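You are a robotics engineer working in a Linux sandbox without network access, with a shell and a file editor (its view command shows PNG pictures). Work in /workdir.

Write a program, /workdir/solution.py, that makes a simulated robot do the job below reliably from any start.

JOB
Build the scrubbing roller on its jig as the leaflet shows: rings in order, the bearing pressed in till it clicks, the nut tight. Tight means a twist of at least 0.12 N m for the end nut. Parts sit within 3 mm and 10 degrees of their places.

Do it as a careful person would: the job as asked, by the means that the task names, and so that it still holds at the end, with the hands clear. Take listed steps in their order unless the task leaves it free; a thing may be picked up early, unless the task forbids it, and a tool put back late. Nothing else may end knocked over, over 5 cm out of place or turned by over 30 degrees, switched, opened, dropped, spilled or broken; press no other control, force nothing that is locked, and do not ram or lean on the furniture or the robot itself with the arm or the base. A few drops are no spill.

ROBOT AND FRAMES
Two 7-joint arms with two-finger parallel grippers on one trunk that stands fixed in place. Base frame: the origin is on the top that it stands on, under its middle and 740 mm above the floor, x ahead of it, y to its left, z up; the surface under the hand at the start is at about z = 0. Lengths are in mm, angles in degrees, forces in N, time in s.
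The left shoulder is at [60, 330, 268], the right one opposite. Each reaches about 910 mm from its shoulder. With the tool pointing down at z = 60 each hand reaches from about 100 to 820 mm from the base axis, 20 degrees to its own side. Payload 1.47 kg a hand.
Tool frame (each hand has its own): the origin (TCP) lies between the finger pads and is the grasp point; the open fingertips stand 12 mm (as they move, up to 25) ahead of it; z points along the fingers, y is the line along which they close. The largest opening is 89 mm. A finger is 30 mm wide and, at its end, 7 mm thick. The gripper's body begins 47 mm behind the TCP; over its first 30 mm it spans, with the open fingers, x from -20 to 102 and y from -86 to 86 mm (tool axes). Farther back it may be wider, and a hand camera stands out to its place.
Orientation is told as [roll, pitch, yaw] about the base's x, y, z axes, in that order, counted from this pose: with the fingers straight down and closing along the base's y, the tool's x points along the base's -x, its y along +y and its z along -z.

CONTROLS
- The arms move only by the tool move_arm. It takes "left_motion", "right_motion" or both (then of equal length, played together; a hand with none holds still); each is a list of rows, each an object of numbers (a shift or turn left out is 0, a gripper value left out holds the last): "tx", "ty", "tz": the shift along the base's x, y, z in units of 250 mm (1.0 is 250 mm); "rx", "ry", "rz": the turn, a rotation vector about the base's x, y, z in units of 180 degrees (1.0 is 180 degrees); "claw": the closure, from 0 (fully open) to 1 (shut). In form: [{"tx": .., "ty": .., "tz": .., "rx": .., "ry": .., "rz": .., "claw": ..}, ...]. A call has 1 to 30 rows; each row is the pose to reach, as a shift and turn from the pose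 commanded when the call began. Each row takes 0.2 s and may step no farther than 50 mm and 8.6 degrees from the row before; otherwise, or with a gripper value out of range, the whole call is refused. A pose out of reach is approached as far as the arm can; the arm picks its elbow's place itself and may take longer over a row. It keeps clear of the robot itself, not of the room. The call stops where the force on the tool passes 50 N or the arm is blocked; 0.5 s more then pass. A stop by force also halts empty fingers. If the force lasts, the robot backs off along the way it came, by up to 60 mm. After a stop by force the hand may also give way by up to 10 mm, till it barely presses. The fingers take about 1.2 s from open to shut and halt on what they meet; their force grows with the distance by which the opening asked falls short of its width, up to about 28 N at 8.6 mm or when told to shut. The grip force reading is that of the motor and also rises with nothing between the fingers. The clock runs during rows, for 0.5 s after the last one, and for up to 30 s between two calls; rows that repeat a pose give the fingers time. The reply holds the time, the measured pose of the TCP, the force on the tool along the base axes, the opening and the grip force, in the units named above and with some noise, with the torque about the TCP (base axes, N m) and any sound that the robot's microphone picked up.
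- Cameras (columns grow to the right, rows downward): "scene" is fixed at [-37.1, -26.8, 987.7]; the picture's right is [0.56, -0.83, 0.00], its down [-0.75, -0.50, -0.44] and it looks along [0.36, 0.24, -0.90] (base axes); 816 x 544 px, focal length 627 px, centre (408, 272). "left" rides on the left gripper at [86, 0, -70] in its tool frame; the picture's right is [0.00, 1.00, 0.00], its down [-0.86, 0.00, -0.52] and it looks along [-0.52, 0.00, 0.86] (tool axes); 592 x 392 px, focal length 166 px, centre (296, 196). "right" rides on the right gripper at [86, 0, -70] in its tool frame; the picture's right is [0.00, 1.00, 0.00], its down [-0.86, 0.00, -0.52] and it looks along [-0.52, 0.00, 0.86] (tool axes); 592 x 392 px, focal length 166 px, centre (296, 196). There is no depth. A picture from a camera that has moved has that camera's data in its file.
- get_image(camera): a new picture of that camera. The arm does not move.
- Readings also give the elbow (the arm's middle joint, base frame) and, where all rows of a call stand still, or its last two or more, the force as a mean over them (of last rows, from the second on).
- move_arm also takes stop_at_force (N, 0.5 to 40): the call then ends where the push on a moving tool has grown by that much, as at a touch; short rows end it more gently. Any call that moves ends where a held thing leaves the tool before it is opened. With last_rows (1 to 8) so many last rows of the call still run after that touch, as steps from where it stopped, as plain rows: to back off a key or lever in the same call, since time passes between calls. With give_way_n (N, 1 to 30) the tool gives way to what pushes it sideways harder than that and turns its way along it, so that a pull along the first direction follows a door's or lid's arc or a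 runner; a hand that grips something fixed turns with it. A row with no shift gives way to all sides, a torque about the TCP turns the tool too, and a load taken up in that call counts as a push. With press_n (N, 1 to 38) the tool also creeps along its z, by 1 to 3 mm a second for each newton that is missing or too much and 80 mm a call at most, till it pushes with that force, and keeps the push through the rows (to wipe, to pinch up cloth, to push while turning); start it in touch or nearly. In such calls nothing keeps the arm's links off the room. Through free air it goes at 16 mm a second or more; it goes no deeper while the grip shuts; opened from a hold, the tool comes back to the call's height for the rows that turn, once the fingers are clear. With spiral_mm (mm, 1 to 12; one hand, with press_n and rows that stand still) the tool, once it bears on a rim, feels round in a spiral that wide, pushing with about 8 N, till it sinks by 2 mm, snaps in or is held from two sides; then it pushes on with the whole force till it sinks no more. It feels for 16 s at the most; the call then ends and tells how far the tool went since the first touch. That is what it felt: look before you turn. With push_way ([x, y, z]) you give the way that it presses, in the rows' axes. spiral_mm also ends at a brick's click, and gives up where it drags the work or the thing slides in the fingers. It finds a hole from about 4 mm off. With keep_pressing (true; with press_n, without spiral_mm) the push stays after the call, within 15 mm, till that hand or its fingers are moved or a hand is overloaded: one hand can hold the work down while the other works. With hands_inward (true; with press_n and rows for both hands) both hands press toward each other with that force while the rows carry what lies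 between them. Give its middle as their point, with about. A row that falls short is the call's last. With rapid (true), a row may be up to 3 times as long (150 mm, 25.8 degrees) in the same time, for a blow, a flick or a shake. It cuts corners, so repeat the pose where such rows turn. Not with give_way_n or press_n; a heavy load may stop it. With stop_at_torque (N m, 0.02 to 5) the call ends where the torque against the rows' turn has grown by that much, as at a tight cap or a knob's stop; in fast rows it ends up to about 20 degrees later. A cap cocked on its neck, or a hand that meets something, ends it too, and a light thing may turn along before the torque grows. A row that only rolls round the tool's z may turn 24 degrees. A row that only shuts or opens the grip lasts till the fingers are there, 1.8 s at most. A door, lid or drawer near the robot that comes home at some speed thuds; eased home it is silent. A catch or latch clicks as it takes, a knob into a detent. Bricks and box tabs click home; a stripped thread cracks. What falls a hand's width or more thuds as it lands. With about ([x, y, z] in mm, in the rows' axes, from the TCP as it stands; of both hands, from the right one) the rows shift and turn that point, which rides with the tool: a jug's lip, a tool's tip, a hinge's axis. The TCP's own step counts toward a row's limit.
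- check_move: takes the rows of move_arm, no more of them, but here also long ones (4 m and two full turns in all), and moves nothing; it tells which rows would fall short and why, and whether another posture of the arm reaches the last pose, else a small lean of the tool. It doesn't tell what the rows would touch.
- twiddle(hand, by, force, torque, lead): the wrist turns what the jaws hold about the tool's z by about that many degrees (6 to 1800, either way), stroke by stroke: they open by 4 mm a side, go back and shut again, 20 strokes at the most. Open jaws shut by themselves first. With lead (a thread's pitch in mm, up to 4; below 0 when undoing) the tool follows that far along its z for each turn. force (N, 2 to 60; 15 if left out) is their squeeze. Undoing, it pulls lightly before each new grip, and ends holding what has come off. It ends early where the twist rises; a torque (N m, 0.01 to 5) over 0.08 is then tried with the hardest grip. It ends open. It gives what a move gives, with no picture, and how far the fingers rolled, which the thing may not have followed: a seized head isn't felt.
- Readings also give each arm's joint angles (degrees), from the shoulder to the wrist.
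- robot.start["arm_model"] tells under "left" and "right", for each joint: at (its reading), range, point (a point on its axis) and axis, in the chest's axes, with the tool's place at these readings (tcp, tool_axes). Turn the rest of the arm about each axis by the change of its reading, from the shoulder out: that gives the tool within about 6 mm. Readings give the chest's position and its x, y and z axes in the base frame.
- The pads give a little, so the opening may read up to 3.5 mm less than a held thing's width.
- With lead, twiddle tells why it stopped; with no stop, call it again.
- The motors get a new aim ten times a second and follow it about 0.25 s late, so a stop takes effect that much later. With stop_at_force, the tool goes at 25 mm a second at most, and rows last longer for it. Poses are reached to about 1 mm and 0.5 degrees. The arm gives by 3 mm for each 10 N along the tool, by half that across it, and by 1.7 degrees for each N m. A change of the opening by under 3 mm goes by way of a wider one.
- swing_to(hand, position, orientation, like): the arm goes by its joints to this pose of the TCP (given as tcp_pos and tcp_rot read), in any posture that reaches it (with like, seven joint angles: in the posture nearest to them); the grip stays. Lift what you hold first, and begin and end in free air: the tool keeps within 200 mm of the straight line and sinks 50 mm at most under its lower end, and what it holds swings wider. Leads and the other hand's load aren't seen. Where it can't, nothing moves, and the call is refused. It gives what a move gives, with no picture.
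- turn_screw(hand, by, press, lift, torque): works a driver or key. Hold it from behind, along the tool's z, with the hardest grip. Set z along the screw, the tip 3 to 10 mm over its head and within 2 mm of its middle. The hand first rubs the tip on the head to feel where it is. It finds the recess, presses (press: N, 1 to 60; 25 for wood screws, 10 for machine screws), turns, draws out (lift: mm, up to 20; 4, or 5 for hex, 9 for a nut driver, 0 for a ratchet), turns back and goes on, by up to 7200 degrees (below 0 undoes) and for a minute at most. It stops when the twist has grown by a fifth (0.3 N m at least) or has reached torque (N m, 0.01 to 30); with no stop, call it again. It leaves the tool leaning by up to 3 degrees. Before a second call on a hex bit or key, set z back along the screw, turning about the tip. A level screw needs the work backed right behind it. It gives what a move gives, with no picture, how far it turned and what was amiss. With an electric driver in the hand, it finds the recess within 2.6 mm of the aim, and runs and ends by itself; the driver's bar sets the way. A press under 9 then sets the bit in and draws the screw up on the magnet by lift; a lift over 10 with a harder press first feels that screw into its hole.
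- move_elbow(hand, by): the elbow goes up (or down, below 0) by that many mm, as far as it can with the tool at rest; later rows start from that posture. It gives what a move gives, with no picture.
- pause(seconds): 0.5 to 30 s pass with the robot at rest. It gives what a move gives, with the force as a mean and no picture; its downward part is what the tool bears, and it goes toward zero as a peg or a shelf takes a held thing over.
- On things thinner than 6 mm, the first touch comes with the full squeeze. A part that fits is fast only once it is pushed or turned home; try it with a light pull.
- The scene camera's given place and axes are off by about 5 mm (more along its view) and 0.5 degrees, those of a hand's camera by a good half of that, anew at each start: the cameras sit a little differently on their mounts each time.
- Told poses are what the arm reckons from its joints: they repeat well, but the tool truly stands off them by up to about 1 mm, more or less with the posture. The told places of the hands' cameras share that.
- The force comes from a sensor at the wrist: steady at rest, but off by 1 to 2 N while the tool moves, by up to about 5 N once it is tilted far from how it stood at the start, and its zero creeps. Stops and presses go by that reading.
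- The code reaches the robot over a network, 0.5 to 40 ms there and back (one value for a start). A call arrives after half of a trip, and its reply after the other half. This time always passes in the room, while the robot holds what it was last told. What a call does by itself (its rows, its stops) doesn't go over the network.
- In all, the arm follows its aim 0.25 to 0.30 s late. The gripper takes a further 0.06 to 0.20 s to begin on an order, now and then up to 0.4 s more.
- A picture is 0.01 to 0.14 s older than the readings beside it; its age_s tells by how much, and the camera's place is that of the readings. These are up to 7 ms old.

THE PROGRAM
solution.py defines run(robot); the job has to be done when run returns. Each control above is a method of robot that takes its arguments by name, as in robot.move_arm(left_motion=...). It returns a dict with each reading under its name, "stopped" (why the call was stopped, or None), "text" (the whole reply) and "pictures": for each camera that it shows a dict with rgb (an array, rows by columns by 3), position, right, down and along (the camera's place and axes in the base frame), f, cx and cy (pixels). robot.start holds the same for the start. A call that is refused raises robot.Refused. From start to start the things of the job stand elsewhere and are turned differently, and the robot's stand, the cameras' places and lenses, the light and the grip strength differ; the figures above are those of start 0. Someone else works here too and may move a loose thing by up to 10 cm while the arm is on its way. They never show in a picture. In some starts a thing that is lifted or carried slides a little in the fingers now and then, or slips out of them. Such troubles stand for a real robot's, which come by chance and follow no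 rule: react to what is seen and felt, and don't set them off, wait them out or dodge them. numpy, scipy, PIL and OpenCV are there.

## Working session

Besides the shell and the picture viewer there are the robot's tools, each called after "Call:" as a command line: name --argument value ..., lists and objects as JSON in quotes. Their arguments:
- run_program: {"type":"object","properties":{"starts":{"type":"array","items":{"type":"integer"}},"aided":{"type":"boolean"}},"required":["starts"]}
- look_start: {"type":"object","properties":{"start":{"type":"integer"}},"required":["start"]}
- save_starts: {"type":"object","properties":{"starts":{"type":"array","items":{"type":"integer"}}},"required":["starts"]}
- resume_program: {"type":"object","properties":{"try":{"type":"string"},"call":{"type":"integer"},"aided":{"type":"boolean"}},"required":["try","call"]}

Start 0 reads:
time_s: 0.0
left_tcp_pos: [428.5, 492.7, 314.5]
left_tcp_rot: [0.0, 0.0, 0.1]
left_ft_force: [0.0, 0.0, 0.0]
left_wrist_torque: [0.0, 0.0, 0.0]
left_finger_gap: 88.8
left_grasp_force: 0.1
left_joint angles: [-40.0, -15.4, 14.1, 118.1, 3.8, 76.8, 152.9]
left_elbow: [46.1, 302.0, 564.0]
right_tcp_pos: [388.6, 48.6, 328.8]
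right_tcp_rot: [0.0, 0.0, 0.0]
right_ft_force: [0.0, 0.0, 0.0]
right_wrist_torque: [0.0, 0.0, 0.0]
right_finger_gap: 88.8
right_grasp_force: 0.0
right_joint angles: [45.3, 4.4, 3.9, 95.2, -0.3, 80.4, -130.7]
right_elbow: [109.9, -273.9, 555.9]
chest position: [0.1, -0.1, 268.0]
chest axes: [[1.0, 0.0, 0.0], [0.0, 1.0, 0.0], [0.0, 0.0, 1.0]]
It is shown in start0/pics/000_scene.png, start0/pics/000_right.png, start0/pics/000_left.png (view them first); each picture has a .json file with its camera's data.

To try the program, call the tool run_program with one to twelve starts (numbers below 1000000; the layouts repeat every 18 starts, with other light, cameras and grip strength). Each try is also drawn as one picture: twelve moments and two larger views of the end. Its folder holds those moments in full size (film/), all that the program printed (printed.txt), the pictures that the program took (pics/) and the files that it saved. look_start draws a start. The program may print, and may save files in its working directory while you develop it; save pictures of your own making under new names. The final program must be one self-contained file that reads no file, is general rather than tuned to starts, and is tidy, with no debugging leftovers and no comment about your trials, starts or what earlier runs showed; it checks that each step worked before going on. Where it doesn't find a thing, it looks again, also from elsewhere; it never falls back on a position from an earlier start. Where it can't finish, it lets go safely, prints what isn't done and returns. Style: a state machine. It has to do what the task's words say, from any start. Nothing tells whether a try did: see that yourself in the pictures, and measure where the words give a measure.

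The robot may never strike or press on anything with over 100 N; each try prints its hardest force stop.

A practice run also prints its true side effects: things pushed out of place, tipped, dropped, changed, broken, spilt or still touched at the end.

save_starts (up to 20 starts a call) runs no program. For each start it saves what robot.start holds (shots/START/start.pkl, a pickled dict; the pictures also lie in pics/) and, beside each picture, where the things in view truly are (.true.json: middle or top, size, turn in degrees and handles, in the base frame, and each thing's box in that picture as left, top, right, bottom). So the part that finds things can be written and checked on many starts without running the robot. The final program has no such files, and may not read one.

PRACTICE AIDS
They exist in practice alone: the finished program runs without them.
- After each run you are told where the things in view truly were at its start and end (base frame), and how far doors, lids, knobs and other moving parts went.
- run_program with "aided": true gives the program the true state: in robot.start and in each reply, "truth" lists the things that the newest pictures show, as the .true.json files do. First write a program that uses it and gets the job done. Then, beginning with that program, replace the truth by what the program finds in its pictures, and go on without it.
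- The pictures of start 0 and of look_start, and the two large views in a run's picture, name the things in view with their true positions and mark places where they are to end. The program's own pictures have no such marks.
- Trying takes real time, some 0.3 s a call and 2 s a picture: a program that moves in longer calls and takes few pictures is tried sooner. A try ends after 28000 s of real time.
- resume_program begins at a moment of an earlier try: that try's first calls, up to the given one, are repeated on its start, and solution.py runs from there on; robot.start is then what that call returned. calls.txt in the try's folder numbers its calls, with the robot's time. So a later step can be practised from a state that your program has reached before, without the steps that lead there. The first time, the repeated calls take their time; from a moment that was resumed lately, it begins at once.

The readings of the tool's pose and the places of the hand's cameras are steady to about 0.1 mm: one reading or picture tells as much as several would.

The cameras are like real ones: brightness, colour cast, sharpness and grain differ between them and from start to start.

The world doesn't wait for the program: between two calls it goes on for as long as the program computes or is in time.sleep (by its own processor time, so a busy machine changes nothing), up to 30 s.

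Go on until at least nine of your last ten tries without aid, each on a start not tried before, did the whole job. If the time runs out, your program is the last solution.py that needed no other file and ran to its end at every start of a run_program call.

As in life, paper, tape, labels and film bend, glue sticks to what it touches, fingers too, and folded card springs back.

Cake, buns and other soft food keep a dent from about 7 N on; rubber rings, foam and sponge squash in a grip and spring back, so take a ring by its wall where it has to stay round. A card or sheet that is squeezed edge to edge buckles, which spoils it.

```bash
cd /workdir; ls -laR . | head -60; for f in start0/pics/*.json; do echo $f; cat $f; echo; done; nproc; free -g; python3 -V
```

```text
.:
total 16
drwxr-xr-x  4 agent agent 4096 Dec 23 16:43 .
drwxr-xr-x 22 root  root  4096 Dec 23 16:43 ..
drwxr-xr-x  2 agent agent 4096 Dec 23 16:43 pics
drwxr-xr-x  3 agent agent 4096 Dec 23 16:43 start0

./pics:
total 8
drwxr-xr-x 2 agent agent 4096 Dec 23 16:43 .
drwxr-xr-x 4 agent agent 4096 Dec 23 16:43 ..

./start0:
total 12
drwxr-xr-x 3 agent agent 4096 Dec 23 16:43 .
drwxr-xr-x 4 agent agent 4096 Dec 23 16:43 ..
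drwxr-xr-x 2 agent agent 4096 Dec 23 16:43 pics

./start0/pics:
total 1416
drwxr-xr-x 2 agent agent   4096 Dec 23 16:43 .
drwxr-xr-x 3 agent agent   4096 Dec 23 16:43 ..
-rw-r--r-- 1 agent agent    188 Jan  1  1970 000_left.json
-rw-r--r-- 1 agent agent 374211 Jan  1  1970 000_left.png
-rw-r--r-- 1 agent agent    192 Jan  1  1970 000_right.json
-rw-r--r-- 1 agent agent 336624 Jan  1  1970 000_right.png
-rw-r--r-- 1 agent agent    194 Jan  1  1970 000_scene.json
-rw-r--r-- 1 agent agent 711785 Jan  1  1970 000_scene.png
start0/pics/000_left.json
{"position": [342.5, 492.9, 383.8], "right": [-0.0014, 1.0, 0.0003], "down": [0.8555, 0.001, 0.518], "along": [0.518, 0.0009, -0.8555], "f": 166.2, "cx": 296.0, "cy": 196.0, "age_s": 0.02}
start0/pics/000_right.json
{"position": [303.2, 49.3, 398.6], "right": [0.0011, 1.0, -0.0004], "down": [0.8559, -0.0007, 0.5172], "along": [0.5172, -0.001, -0.8559], "f": 166.2, "cx": 296.0, "cy": 196.0, "age_s": 0.016}
start0/pics/000_scene.json
{"position": [-37.1, -26.8, 987.7], "right": [0.5573, -0.8303, 0.0], "down": [-0.7468, -0.5013, -0.4371], "along": [0.3629, 0.2436, -0.8994], "f": 627.0, "cx": 408.0, "cy": 272.0, "age_s": 0.07}
2
               total        used        free      shared  buff/cache   available
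Mem:               3           0           3           0           0           3
Swap:              0           0           0
Python 3.13.15
```

View /workdir/start0/pics/000_scene.png

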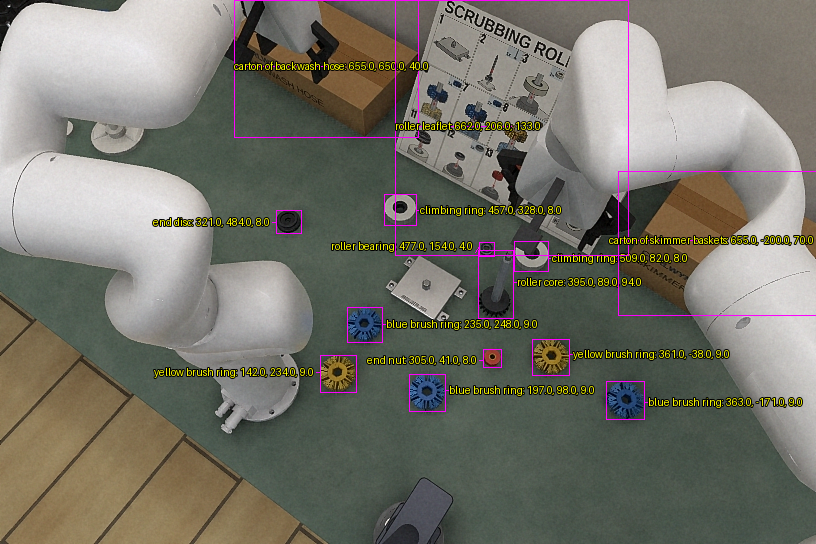

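View /workdir/start0/pics/000_right.png

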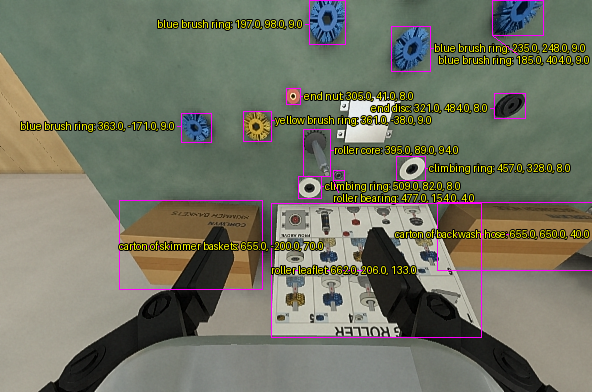

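View /workdir/start0/pics/000_left.png

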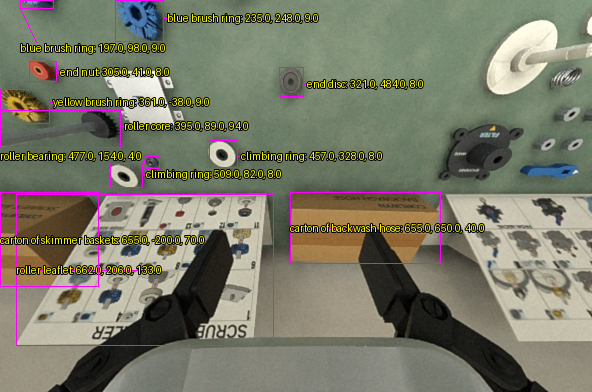

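Call:
save_starts --starts '[0,1,2,3,4,5,6,7,8,9,10,11,12,13,14,15,16,17]'

```text
shots/0: start.pkl, pics/000_scene.true.json, pics/000_right.true.json, pics/000_left.true.json
shots/1: start.pkl, pics/000_scene.true.json, pics/000_right.true.json, pics/000_left.true.json
shots/2: start.pkl, pics/000_scene.true.json, pics/000_right.true.json, pics/000_left.true.json
shots/3: start.pkl, pics/000_scene.true.json, pics/000_right.true.json, pics/000_left.true.json
shots/4: start.pkl, pics/000_scene.true.json, pics/000_right.true.json, pics/000_left.true.json
shots/5: start.pkl, pics/000_scene.true.json, pics/000_right.true.json, pics/000_left.true.json
shots/6: start.pkl, pics/000_scene.true.json, pics/000_right.true.json, pics/000_left.true.json
shots/7: start.pkl, pics/000_scene.true.json, pics/000_right.true.json, pics/000_left.true.json
shots/8: start.pkl, pics/000_scene.true.json, pics/000_right.true.json, pics/000_left.true.json
shots/9: start.pkl, pics/000_scene.true.json, pics/000_right.true.json, pics/000_left.true.json
shots/10: start.pkl, pics/000_scene.true.json, pics/000_right.true.json, pics/000_left.true.json
shots/11: start.pkl, pics/000_scene.true.json, pics/000_right.true.json, pics/000_left.true.json
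shots/12: start.pkl, pics/000_scene.true.json, pics/000_right.true.json, pics/000_left.true.json
shots/13: start.pkl, pics/000_scene.true.json, pics/000_right.true.json, pics/000_left.true.json
shots/14: start.pkl, pics/000_scene.true.json, pics/000_right.true.json, pics/000_left.true.json
shots/15: start.pkl, pics/000_scene.true.json, pics/000_right.true.json, pics/000_left.true.json
shots/16: start.pkl, pics/000_scene.true.json, pics/000_right.true.json, pics/000_left.true.json
shots/17: start.pkl, pics/000_scene.true.json, pics/000_right.true.json, pics/000_left.true.json
```

```bash
cd /workdir; ls -R shots/0; cat shots/0/pics/000_scene.true.json; echo; python3 -c "
import pickle
s=pickle.load(open('shots/0/start.pkl','rb'))
for k,v in s.items():
    if k=='pictures':
        for c,p in v.items(): print(c,{a:(b if a!='rgb' else b.shape) for a,b in p.items()})
    else: print(k,v)
"; pip list 2>/dev/null
```

```text
shots/0:
pics
start.pkl

shots/0/pics:
000_left.json
000_left.png
000_left.true.json
000_right.json
000_right.png
000_right.true.json
000_scene.json
000_scene.png
000_scene.true.json
{"time_s": 0.0, "things": [{"name": "roller core", "centre": [395.0, 89.0, 94.0], "size": [54.0, 54.0, 188.0], "yaw": 165.0, "tilt": 0, "foot_top_z": [0.0, 188.0], "box": [478, 250, 513, 318]}, {"name": "climbing ring", "centre": [457.0, 328.0, 8.0], "size": [58.0, 57.0, 16.0], "yaw": -172.0, "tilt": 0, "foot_top_z": [0.0, 16.0], "box": [384, 194, 416, 225]}, {"name": "blue brush ring", "centre": [197.0, 98.0, 9.0], "size": [57.0, 56.0, 18.0], "yaw": -151.0, "tilt": 0, "foot_top_z": [0.0, 18.0], "box": [409, 374, 445, 411]}, {"name": "yellow brush ring", "centre": [142.0, 234.0, 9.0], "size": [57.0, 56.0, 18.0], "yaw": 89.0, "tilt": 0, "foot_top_z": [0.0, 18.0], "box": [320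, 355, 356, 392]}, {"name": "blue brush ring", "centre": [235.0, 248.0, 9.0], "size": [57.0, 56.0, 18.0], "yaw": -62.0, "tilt": 0, "foot_top_z": [0.0, 18.0], "box": [347, 307, 382, 342]}, {"name": "blue brush ring", "centre": [363.0, -171.0, 9.0], "size": [57.0, 56.0, 18.0], "yaw": -142.0, "tilt": 0, "foot_top_z": [0.0, 18.0], "box": [606, 381, 644, 419]}, {"name": "yellow brush ring", "centre": [361.0, -38.0, 9.0], "size": [57.0, 56.0, 18.0], "yaw": 122.0, "tilt": 0, "foot_top_z": [0.0, 18.0], "box": [532, 339, 569, 375]}, {"name": "blue brush ring", "centre": [185.0, 404.0, 9.0], "size": [57.0, 56.0, 18.0], "yaw": 37.0, "tilt": 0, "foot_top_z": [0.0, 18.0]}, {"name": "climbing ring", "centre": [509.0, 82.0, 8.0], "size": [58.0, 57.0, 16.0], "yaw": -73.0, "tilt": 0, "foot_top_z": [0.0, 16.0], "box": [514, 241, 548, 271]}, {"name": "end disc", "centre": [321.0, 484.0, 8.0], "size": [45.0, 43.0, 16.0], "yaw": 115.0, "tilt": 0, "foot_top_z": [0.0, 16.0], "box": [276, 210, 301, 233]}, {"name": "roller bearing", "centre": [477.0, 154.0, 4.0], "size": [26.0, 26.0, 8.0], "yaw": -13.0, "tilt": 0, "foot_top_z": [0.0, 8.0], "box": [479, 242, 494, 256]}, {"name": "end nut", "centre": [305.0, 41.0, 8.0], "size": [28.0, 26.0, 15.0], "yaw": 30.0, "tilt": 0, "foot_top_z": [0.0, 15.0], "box": [483, 349, 501, 367]}, {"name": "carton of backwash hose", "centre": [655.0, 650.0, 40.0], "size": [340.0, 180.0, 80.0], "yaw": -92.0, "tilt": 0, "foot_top_z": [0.0, 80.0], "box": [234, 0, 418, 137]}, {"name": "roller leaflet", "centre": [662.0, 206.0, 133.0], "size": [420.0, 193.0, 265.0], "yaw": -89.0, "tilt": 0, "foot_top_z": [0.0, 265.0], "box": [395, 0, 628, 255]}, {"name": "carton of skimmer baskets", "centre": [655.0, -200.0, 70.0], "size": [270.0, 180.0, 140.0], "yaw": -94.0, "tilt": 0, "foot_top_z":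 [0.0, 140.0], "box": [618, 171, 816, 315]}]}
stopped None
text time_s: 0.0
left_tcp_pos: [428.5, 492.7, 314.5]
left_tcp_rot: [0.0, 0.0, 0.1]
left_ft_force: [0.0, 0.0, 0.0]
left_wrist_torque: [0.0, 0.0, 0.0]
left_finger_gap: 88.8
left_grasp_force: 0.1
left_joint angles: [-40.0, -15.4, 14.1, 118.1, 3.8, 76.8, 152.9]
left_elbow: [46.1, 302.0, 564.0]
right_tcp_pos: [388.6, 48.6, 328.8]
right_tcp_rot: [0.0, 0.0, 0.0]
right_ft_force: [0.0, 0.0, 0.0]
right_wrist_torque: [0.0, 0.0, 0.0]
right_finger_gap: 88.8
right_grasp_force: 0.0
right_joint angles: [45.3, 4.4, 3.9, 95.2, -0.3, 80.4, -130.7]
right_elbow: [109.9, -273.9, 555.9]
chest position: [0.1, -0.1, 268.0]
chest axes: [[1.0, 0.0, 0.0], [0.0, 1.0, 0.0], [0.0, 0.0, 1.0]]
time_s 0.0
left_tcp_pos [428.5, 492.7, 314.5]
left_tcp_rot [0.0, 0.0, 0.1]
left_ft_force [0.0, 0.0, 0.0]
left_wrist_torque [0.0, 0.0, 0.0]
left_finger_gap 88.8
left_grasp_force 0.1
left_joint angles [-40.0, -15.4, 14.1, 118.1, 3.8, 76.8, 152.9]
left_elbow [46.1, 302.0, 564.0]
right_tcp_pos [388.6, 48.6, 328.8]
right_tcp_rot [0.0, 0.0, 0.0]
right_ft_force [0.0, 0.0, 0.0]
right_wrist_torque [0.0, 0.0, 0.0]
right_finger_gap 88.8
right_grasp_force 0.0
right_joint angles [45.3, 4.4, 3.9, 95.2, -0.3, 80.4, -130.7]
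right_elbow [109.9, -273.9, 555.9]
chest position [0.1, -0.1, 268.0]
chest axes [[1.0, 0.0, 0.0], [0.0, 1.0, 0.0], [0.0, 0.0, 1.0]]
scene {'position': array([-37.1, -26.8, 987.7]), 'right': array([ 0.5573, -0.8303,  0.    ]), 'down': array([-0.7468, -0.5013, -0.4371]), 'along': array([ 0.3629,  0.2436, -0.8994]), 'f': 627.0, 'cx': 408.0, 'cy': 272.0, 'age_s': 0.07, 'rgb': (544, 816, 3)}
right {'position': array([303.2,  49.3, 398.6]), 'right': array([ 1.1e-03,  1.0e+00, -4.0e-04]), 'down': array([ 8.559e-01, -7.000e-04,  5.172e-01]), 'along': array([ 0.5172, -0.001 , -0.8559]), 'f': 166.2, 'cx': 296.0, 'cy': 196.0, 'age_s': 0.016, 'rgb': (392, 592, 3)}
left {'position': array([342.5, 492.9, 383.8]), 'right': array([-1.4e-03,  1.0e+00,  3.0e-04]), 'down': array([0.8555, 0.001 , 0.518 ]), 'along': array([ 0.518 ,  0.0009, -0.8555]), 'f': 166.2, 'cx': 296.0, 'cy': 196.0, 'age_s': 0.02, 'rgb': (392, 592, 3)}
arm_model {'left': {'at': [-39.99, -15.36, 14.14, 118.13, 3.81, 76.78, 152.88], 'range': [[-175.0, 175.0], [-116.0, 118.0], [-175.0, 175.0], [-3.0, 181.0], [-175.0, 175.0], [-95.0, 178.0], [-175.0, 175.0]], 'point': [[60.0, 330.0, 0.0], [60.0, 330.0, 0.0], [0.5, 280.1, 282.6], [46.4, 301.9, 296.1], [361.0, 457.8, 293.2], [361.0, 457.8, 293.2], [428.6, 492.6, 196.3]], 'axis': [[0.0, 0.0, -1.0], [-0.6427, 0.7662, 0.0], [0.2029, 0.1702, -0.9643], [-0.4428, 0.8943, 0.0647], [-0.8659, -0.4452, 0.2281], [-0.4572, 0.8894, 0.0], [-0.0005, -0.0003, 1.0]], 'slides': [False, False, False, False, False, False, False], 'tcp': [428.7, 492.6, 46.5], 'tool_axes': [[-1.0, -0.0016, -0.0005], [-0.0016, 1.0, 0.0003], [0.0005, 0.0003, -1.0]]}, 'right': {'at': [45.35, 4.42, 3.88, 95.17, -0.3, 80.44, -130.69], 'range': [[-175.0, 175.0], [-116.0, 118.0], [-175.0, 175.0], [-3.0, 181.0], [-175.0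, 175.0], [-95.0, 178.0], [-175.0, 175.0]], 'point': [[60.0, -330.0, 0.0], [60.0, -330.0, 0.0], [75.9, -314.0, 292.2], [110.0, -274.3, 288.1], [339.1, -8.9, 307.6], [339.1, -8.9, 307.6], [388.7, 48.7, 210.6]], 'axis': [[0.0, 0.0, 1.0], [-0.7114, 0.7028, 0.0], [0.0541, 0.0548, 0.997], [-0.7572, 0.6532, 0.0052], [0.6434, 0.7472, -0.1663], [-0.7578, 0.6525, 0.0001], [-0.0003, -0.0001, -1.0]], 'slides': [False, False, False, False, False, False, False], 'tcp': [388.6, 48.7, 60.8], 'tool_axes': [[-1.0, 0.0008, 0.0003], [0.0008, 1.0, -0.0001], [-0.0003, -0.0001, -1.0]]}}
```

```bash
cd /workdir; cat > /tmp/ls.py <<'E'
import json,pickle,glob
for s in range(18):
    st=pickle.load(open(f'shots/{s}/start.pkl','rb'))
    print('=====',s,st['left_tcp_pos'],st['right_tcp_pos'],st['chest position'],st['left_tcp_rot'],st['right_tcp_rot'], st['pictures']['scene']['position'],st['pictures']['scene']['f'],st['pictures']['left']['f'],st['pictures']['right']['f'])
    seen={}
    for c in ['scene','left','right']:
        for t in json.load(open(f'shots/{s}/pics/000_{c}.true.json'))['things']:
            seen[(t['name'],tuple(t['centre']))]=t
    for k,t in sorted(seen.items()):
        print('  ',t['name'],t['centre'],t['size'],t['yaw'],t['tilt'])
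E
python3 /tmp/ls.py | head -150; python3 -c "import cv2,scipy,numpy,PIL;print(cv2.__version__,scipy.__version__,numpy.__version__)"; python3 -c "import torch"; python3 -c "import sklearn"; python3 -c "import mujoco"; python3 -c "import matplotlib"; which gcc g++ cc
```

```text
===== 0 [428.5, 492.7, 314.5] [388.6, 48.6, 328.8] [0.1, -0.1, 268.0] [0.0, 0.0, 0.1] [0.0, 0.0, 0.0] [-37.1 -26.8 987.7] 627.0 166.2 166.2
   blue brush ring [185.0, 404.0, 9.0] [57.0, 56.0, 18.0] 37.0 0
   blue brush ring [197.0, 98.0, 9.0] [57.0, 56.0, 18.0] -151.0 0
   blue brush ring [235.0, 248.0, 9.0] [57.0, 56.0, 18.0] -62.0 0
   blue brush ring [363.0, -171.0, 9.0] [57.0, 56.0, 18.0] -142.0 0
   carton of backwash hose [655.0, 650.0, 40.0] [340.0, 180.0, 80.0] -92.0 0
   carton of skimmer baskets [655.0, -200.0, 70.0] [270.0, 180.0, 140.0] -94.0 0
   climbing ring [457.0, 328.0, 8.0] [58.0, 57.0, 16.0] -172.0 0
   climbing ring [509.0, 82.0, 8.0] [58.0, 57.0, 16.0] -73.0 0
   end disc [321.0, 484.0, 8.0] [45.0, 43.0, 16.0] 115.0 0
   end nut [305.0, 41.0, 8.0] [28.0, 26.0, 15.0] 30.0 0
   roller bearing [477.0, 154.0, 4.0] [26.0, 26.0, 8.0] -13.0 0
   roller core [395.0, 89.0, 94.0] [54.0, 54.0, 188.0] 165.0 0
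   roller leaflet [662.0, 206.0, 133.0] [420.0, 193.0, 265.0] -89.0 0
   yellow brush ring [142.0, 234.0, 9.0] [57.0, 56.0, 18.0] 89.0 0
   yellow brush ring [361.0, -38.0, 9.0] [57.0, 56.0, 18.0] 122.0 0
===== 1 [397.5, 386.3, 348.6] [462.9, -11.7, 349.4] [0.1, 0.0, 268.0] [0.0, 0.0, 0.0] [0.0, 0.0, 0.0] [  14.5 -207.2 1299.4] 747.3 166.2 166.2
   blue brush ring [76.0, 100.0, 9.0] [57.0, 56.0, 18.0] -54.0 0
   blue brush ring [274.0, -81.0, 9.0] [57.0, 56.0, 18.0] -179.0 0
   blue brush ring [407.0, 516.0, 9.0] [57.0, 56.0, 18.0] -2.0 0
   blue brush ring [491.0, 411.0, 9.0] [57.0, 56.0, 18.0] -100.0 0
   carton of skimmer baskets [655.0, -200.0, 70.0] [270.0, 180.0, 140.0] -94.0 0
   climbing ring [224.0, 254.0, 8.0] [58.0, 57.0, 16.0] -4.0 0
   climbing ring [484.0, 290.0, 8.0] [58.0, 57.0, 16.0] 175.0 0
   end disc [232.0, 408.0, 8.0] [45.0, 43.0, 16.0] 177.0 0
   end nut [334.0, 81.0, 8.0] [28.0, 26.0, 15.0] 158.0 0
   roller bearing [263.0, 337.0, 4.0] [26.0, 26.0, 8.0] -121.0 0
   roller core [478.0, 56.0, 94.0] [54.0, 54.0, 188.0] -143.0 0
   roller leaflet [664.0, 200.0, 133.0] [420.0, 193.0, 265.0] -90.0 0
   yellow brush ring [356.0, 330.0, 9.0] [57.0, 56.0, 18.0] -48.0 0
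   yellow brush ring [374.0, -108.0, 9.0] [57.0, 56.0, 18.0] -59.0 0
===== 2 [389.4, 508.8, 279.5] [454.4, 88.4, 268.1] [-0.0, 0.1, 268.2] [0.0, 0.1, 0.0] [0.0, 0.0, 0.1] [  59.    69.1 1086.5] 636.7 166.2 166.2
   blue brush ring [312.0, 461.0, 9.0] [57.0, 56.0, 18.0] -33.0 0
   blue brush ring [370.0, 238.0, 9.0] [57.0, 56.0, 18.0] -34.0 0
   blue brush ring [486.0, -205.0, 9.0] [57.0, 56.0, 18.0] -68.0 0
   blue brush ring [504.0, 57.0, 9.0] [57.0, 56.0, 18.0] -32.0 0
   carton of backwash hose [655.0, 550.0, 40.0] [340.0, 180.0, 80.0] -92.0 0
   climbing ring [155.0, 194.0, 8.0] [58.0, 57.0, 16.0] 32.0 0
   climbing ring [347.0, -197.0, 8.0] [58.0, 57.0, 16.0] 98.0 0
   end disc [423.0, 381.0, 8.0] [45.0, 43.0, 16.0] 85.0 0
   end nut [422.0, 19.0, 8.0] [28.0, 26.0, 15.0] -151.0 0
   roller bearing [527.0, 340.0, 4.0] [26.0, 26.0, 8.0] -12.0 0
   roller core [231.0, 2.0, 94.0] [54.0, 54.0, 188.0] 131.0 0
   roller leaflet [665.0, 84.0, 133.0] [420.0, 193.0, 265.0] -90.0 0
   valve lid [459.0, 805.0, 28.0] [144.0, 128.0, 56.0] -90.0 0
   valve rotor [290.0, 790.0, 50.0] [103.0, 101.0, 101.0] -60.0 0
   yellow brush ring [115.0, -2.0, 9.0] [57.0, 56.0, 18.0] -168.0 0
   yellow brush ring [221.0, 337.0, 9.0] [57.0, 56.0, 18.0] 71.0 0
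===== 3 [473.4, 246.6, 268.5] [427.6, -176.9, 262.6] [-0.2, -0.0, 268.0] [0.0, 0.0, -0.1] [0.0, 0.0, 0.0] [  -4.4  304.2 1043.4] 747.3 166.2 166.2
   blue brush ring [180.0, -150.0, 9.0] [57.0, 56.0, 18.0] -65.0 0
   blue brush ring [222.0, 259.0, 9.0] [57.0, 56.0, 18.0] 134.0 0
   blue brush ring [337.0, 163.0, 9.0] [57.0, 56.0, 18.0] -6.0 0
   blue brush ring [349.0, 271.0, 9.0] [57.0, 56.0, 18.0] -127.0 0
   carton of backwash hose [605.0, 500.0, 40.0] [340.0, 180.0, 80.0] -92.0 0
   carton of skimmer baskets [605.0, -350.0, 70.0] [270.0, 180.0, 140.0] -94.0 0
   climbing ring [395.0, -259.0, 8.0] [58.0, 57.0, 16.0] -107.0 0
   climbing ring [437.0, -75.0, 8.0] [58.0, 57.0, 16.0] -170.0 0
   end disc [189.0, 2.0, 8.0] [45.0, 43.0, 16.0] -139.0 0
   end nut [356.0, -119.0, 8.0] [28.0, 26.0, 15.0] 127.0 0
   roller bearing [153.0, 152.0, 4.0] [26.0, 26.0, 8.0] 49.0 0
   roller core [97.0, 1.0, 94.0] [54.0, 54.0, 188.0] 177.0 0
   roller leaflet [614.0, 50.0, 133.0] [420.0, 193.0, 265.0] -90.0 0
   yellow brush ring [44.0, -196.0, 9.0] [57.0, 56.0, 18.0] -138.0 0
   yellow brush ring [460.0, 253.0, 9.0] [57.0, 56.0, 18.0] 28.0 0
===== 4 [411.3, 211.6, 318.3] [434.9, -158.6, 254.4] [0.1, 0.1, 268.0] [-0.1, 0.0, 0.0] [0.0, 0.0, 0.0] [  76.8    6.1 1066.9] 540.0 166.2 166.2
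   blue brush ring [227.0, -134.0, 9.0] [57.0, 56.0, 18.0] -141.0 0
   blue brush ring [335.0, 241.0, 9.0] [57.0, 56.0, 18.0] 173.0 0
   blue brush ring [408.0, -173.0, 9.0] [57.0, 56.0, 18.0] 103.0 0
   blue brush ring [467.0, 308.0, 9.0] [57.0, 56.0, 18.0] -172.0 0
   carton of skimmer baskets [655.0, -350.0, 70.0] [270.0, 180.0, 140.0] -94.0 0
   climbing ring [173.0, 144.0, 8.0] [58.0, 57.0, 16.0] 57.0 0
   climbing ring [286.0, 135.0, 8.0] [58.0, 57.0, 16.0] 2.0 0
   end disc [302.0, 322.0, 8.0] [45.0, 43.0, 16.0] -1.0 0
   end nut [400.0, 119.0, 8.0] [28.0, 26.0, 15.0] 35.0 0
   roller bearing [347.0, 394.0, 4.0] [26.0, 26.0, 8.0] -126.0 0
   roller core [482.0, 54.0, 94.0] [54.0, 54.0, 188.0] -73.0 0
   roller leaflet [644.0, 63.0, 133.0] [420.0, 193.0, 265.0] -92.0 0
   yellow brush ring [163.0, -261.0, 9.0] [57.0, 56.0, 18.0] 125.0 0
   yellow brush ring [286.0, -39.0, 9.0] [57.0, 56.0, 18.0] 13.0 0
===== 5 [407.2, 219.2, 310.6] [452.5, -199.5, 249.2] [-0.1, 0.0, 268.0] [0.1, 0.0, -0.1] [0.0, 0.1, -0.1] [  18.2   34.5 1079.3] 586.9 166.2 166.2
   blue brush ring [197.0, -20.0, 9.0] [57.0, 56.0, 18.0] -72.0 0
   blue brush ring [333.0, 209.0, 9.0] [57.0, 56.0, 18.0] 128.0 0
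   blue brush ring [373.0, -340.0, 9.0] [57.0, 56.0, 18.0] 100.0 0
   blue brush ring [451.0, 297.0, 9.0] [57.0, 56.0, 18.0] -47.0 0
   carton of backwash hose [605.0, 500.0, 40.0] [340.0, 180.0, 80.0] -92.0 0
   carton of skimmer baskets [605.0, -350.0, 70.0] [270.0, 180.0, 140.0] -94.0 0
   climbing ring [61.0, -103.0, 8.0] [58.0, 57.0, 16.0] 51.0 0
   climbing ring [175.0, 91.0, 8.0] [58.0, 57.0, 16.0] 63.0 0
   end disc [447.0, 103.0, 8.0] [45.0, 43.0, 16.0] 7.0 0
   end nut [448.0, -116.0, 8.0] [28.0, 26.0, 15.0] -154.0 0
   roller bearing [274.0, 423.0, 4.0] [26.0, 26.0, 8.0] -28.0 0
   roller core [344.0, -187.0, 94.0] [54.0, 54.0, 188.0] -155.0 0
   roller leaflet [614.0, 50.0, 133.0] [420.0, 193.0, 265.0] -90.0 0
   yellow brush ring [115.0, 231.0, 9.0] [57.0, 56.0, 18.0] -57.0 0
   yellow brush ring [358.0, -66.0, 9.0] [57.0, 56.0, 18.0] 79.0 0
===== 6 [453.4, 452.9, 254.6] [532.7, 17.7, 259.1] [0.0, -0.2, 268.1] [0.0, 0.0, -0.1] [0.1, 0.0, -0.1] [ 84.5 -41.7 979.6] 694.5 166.2 166.2
   blue brush ring [200.0, 104.0, 9.0] [57.0, 56.0, 18.0] -66.0 0
   blue brush ring [245.0, 408.0, 9.0] [57.0, 56.0, 18.0] -155.0 0
   blue brush ring [316.0, -166.0, 9.0] [57.0, 56.0, 18.0] 125.0 0
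   blue brush ring [470.0, 156.0, 9.0] [57.0, 56.0, 18.0] -121.0 0
   carton of backwash hose [655.0, 650.0, 40.0] [340.0, 180.0, 80.0] -92.0 0
   carton of skimmer baskets [655.0, -200.0, 70.0] [270.0, 180.0, 140.0] -94.0 0
   climbing ring [150.0, 267.0, 8.0] [58.0, 57.0, 16.0] 96.0 0
   climbing ring [477.0, 361.0, 8.0] [58.0, 57.0, 16.0] -118.0 0
   end disc [387.0, 322.0, 8.0] [45.0, 43.0, 16.0] 28.0 0
   end nut [457.0, 37.0, 8.0] [28.0, 26.0, 15.0] -162.0 0
   roller bearing [345.0, 476.0, 4.0] [26.0, 26.0, 8.0] 124.0 0
   roller core [366.0, 66.0, 94.0] [54.0, 54.0, 188.0] 26.0 0
   roller leaflet [664.0, 200.0, 133.0] [420.0, 193.0, 265.0] -90.0 0
   yellow brush ring [279.0, 307.0, 9.0] [57.0, 56.0, 18.0] 61.0 0
   yellow brush ring [475.0, -39.0, 9.0] [57.0, 56.0, 18.0] 53.0 0
===== 7 [424.6, 324.2, 248.5] [444.5, -129.4, 263.8] [-0.1, 0.0, 268.0] [0.0, -0.1, 0.0] [0.0, 0.0, 0.0] [-63.1  99.8 997.9] 690.0 166.2 166.2
   blue brush ring [321.0, 331.0, 9.0] [57.0, 56.0, 18.0] 81.0 0
   blue brush ring [349.0, 430.0, 9.0] [57.0, 56.0, 18.0] -160.0 0
   blue brush ring [452.0, 330.0, 9.0] [57.0, 56.0, 18.0] 67.0 0
   blue brush ring [491.0, -92.0, 9.0] [57.0, 56.0, 18.0] 99.0 0
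   carton of skimmer baskets [655.0, -200.0, 70.0] [270.0, 180.0, 140.0] -94.0 0
   climbing ring [249.0, 466.0, 8.0] [58.0, 57.0, 16.0] 149.0 0
   climbing ring [355.0, -135.0, 8.0] [58.0, 57.0, 16.0] -79.0 0
   end disc [448.0, 71.0, 8.0] [45.0, 43.0, 16.0] -119.0 0
   end nut [459.0, 201.0, 8.0] [28.0, 26.0, 15.0] -74.0 0
   roller bearing [358.0, 563.0, 4.0] [26.0, 26.0, 8.0] -108.0 0
   roller core [334.0, 84.0, 94.0] [54.0, 54.0, 188.0] 120.0 0
   roller leaflet [620.0, 220.0, 133.0] [420.0, 193.0, 265.0] -90.0 0
   yellow brush ring [227.0, 48.0, 9.0] [57.0, 56.0, 18.0] -94.0 0
   yellow brush ring [355.0, -32.0, 9.0] [57.0, 56.0, 18.0] -99.0 0
===== 8 [363.3, 286.8, 314.2] [390.5, -32.2, 277.4] [0.2, 0.0, 268.1] [0.0, 0.0, -0.1] [0.0, -0.1, 0.0] [ 92.6 211.3 995.5] 639.9 166.2 166.2
   blue brush ring [156.0, 56.0, 9.0] [57.0, 56.0, 18.0] 143.0 0
   blue brush ring [316.0, 188.0, 9.0] [57.0, 56.0, 18.0] -31.0 0
   blue brush ring [371.0, 349.0, 9.0] [57.0, 56.0, 18.0] 107.0 0
   blue brush ring [424.0, -223.0, 9.0] [57.0, 56.0, 18.0] 134.0 0
   climbing ring [455.0, 266.0, 8.0] [58.0, 57.0, 16.0] -172.0 0
   climbing ring [489.0, -20.0, 8.0] [58.0, 57.0, 16.0] -19.0 0
   end disc [401.0, 178.0, 8.0] [45.0, 43.0, 16.0] 119.0 0
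   end nut [491.0, 132.0, 8.0] [28.0, 26.0, 15.0] -81.0 0
   roller bearing [169.0, 193.0, 4.0] [26.0, 26.0, 8.0] 95.0 0
   roller core [252.0, 93.0, 94.0] [54.0, 54.0, 188.0] -102.0 0
   roller leaflet [664.0, 50.0, 133.0] [420.0, 193.0, 265.0] -90.0 0
   yellow brush ring [279.0, 362.0, 9.0] [57.0, 56.0, 18.0] 10.0 0
   yellow brush ring [395.0, -111.0, 9.0] [57.0, 56.0, 18.0] 70.0 0
===== 9 [461.2, 36.0, 253.2] [358.2, -293.3, 321.0] [-0.2, 0.1, 267.9] [-0.1, 0.1, 0.1] [-0.1, -0.1, -0.1] [  16.5   25.6 1042.2] 491.5 166.2 166.2
   blue brush ring [228.0, -423.0, 9.0] [57.0, 56.0, 18.0] -27.0 0
   blue brush ring [321.0, -563.0, 9.0] [57.0, 56.0, 18.0] -68.0 0
   blue brush ring [345.0, 20.0, 9.0] [57.0, 56.0, 18.0] -152.0 0
   blue brush ring [473.0, -229.0, 9.0] [57.0, 56.0, 18.0] 149.0 0
   carton of backwash hose [655.0, 250.0, 40.0] [340.0, 180.0, 80.0] -92.0 0
   climbing ring [196.0, -279.0, 8.0] [58.0, 57.0, 16.0] 150.0 0
   climbing ring [351.0, -388.0, 8.0] [58.0, 57.0, 16.0] -70.0 0
   end disc [488.0, -44.0, 8.0] [45.0, 43.0, 16.0] 20.0 0
   end nut [510.0, -367.0, 8.0] [28.0, 26.0, 15.0] -67.0 0
4.12.0 1.16.1 2.3.5Exception ignored on flushing sys.stdout:
BrokenPipeError: [Errno 32] Broken pipe
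Traceback (most recent call last):
  File "<string>", line 1, in <module>
    import torch
ModuleNotFoundError: No module named 'torch'
Traceback (most recent call last):
  File "<string>", line 1, in <module>
    import sklearn
ModuleNotFoundError: No module named 'sklearn'
Traceback (most recent call last):
  File "<string>", line 1, in <module>
    import matplotlib
ModuleNotFoundError: No module named 'matplotlib'
which: no gcc in (/usr/local/sbin:/usr/local/bin:/usr/sbin:/usr/bin:/sbin:/bin)
which: no g++ in (/usr/local/sbin:/usr/local/bin:/usr/sbin:/usr/bin:/sbin:/bin)
which: no cc in (/usr/local/sbin:/usr/local/bin:/usr/sbin:/usr/bin:/sbin:/bin)
```

```bash
cd /workdir; mkdir -p v; python3 -c "
from PIL import Image
for k in range(3):
    W=Image.new('RGB',(816*2,544*3))
    for i in range(6):
        W.paste(Image.open(f'shots/{k*6+i}/pics/000_scene.png'),((i%2)*816,(i//2)*544))
    W.save(f'v/scenes{k}.png')
"
```

```text
(no output)
```

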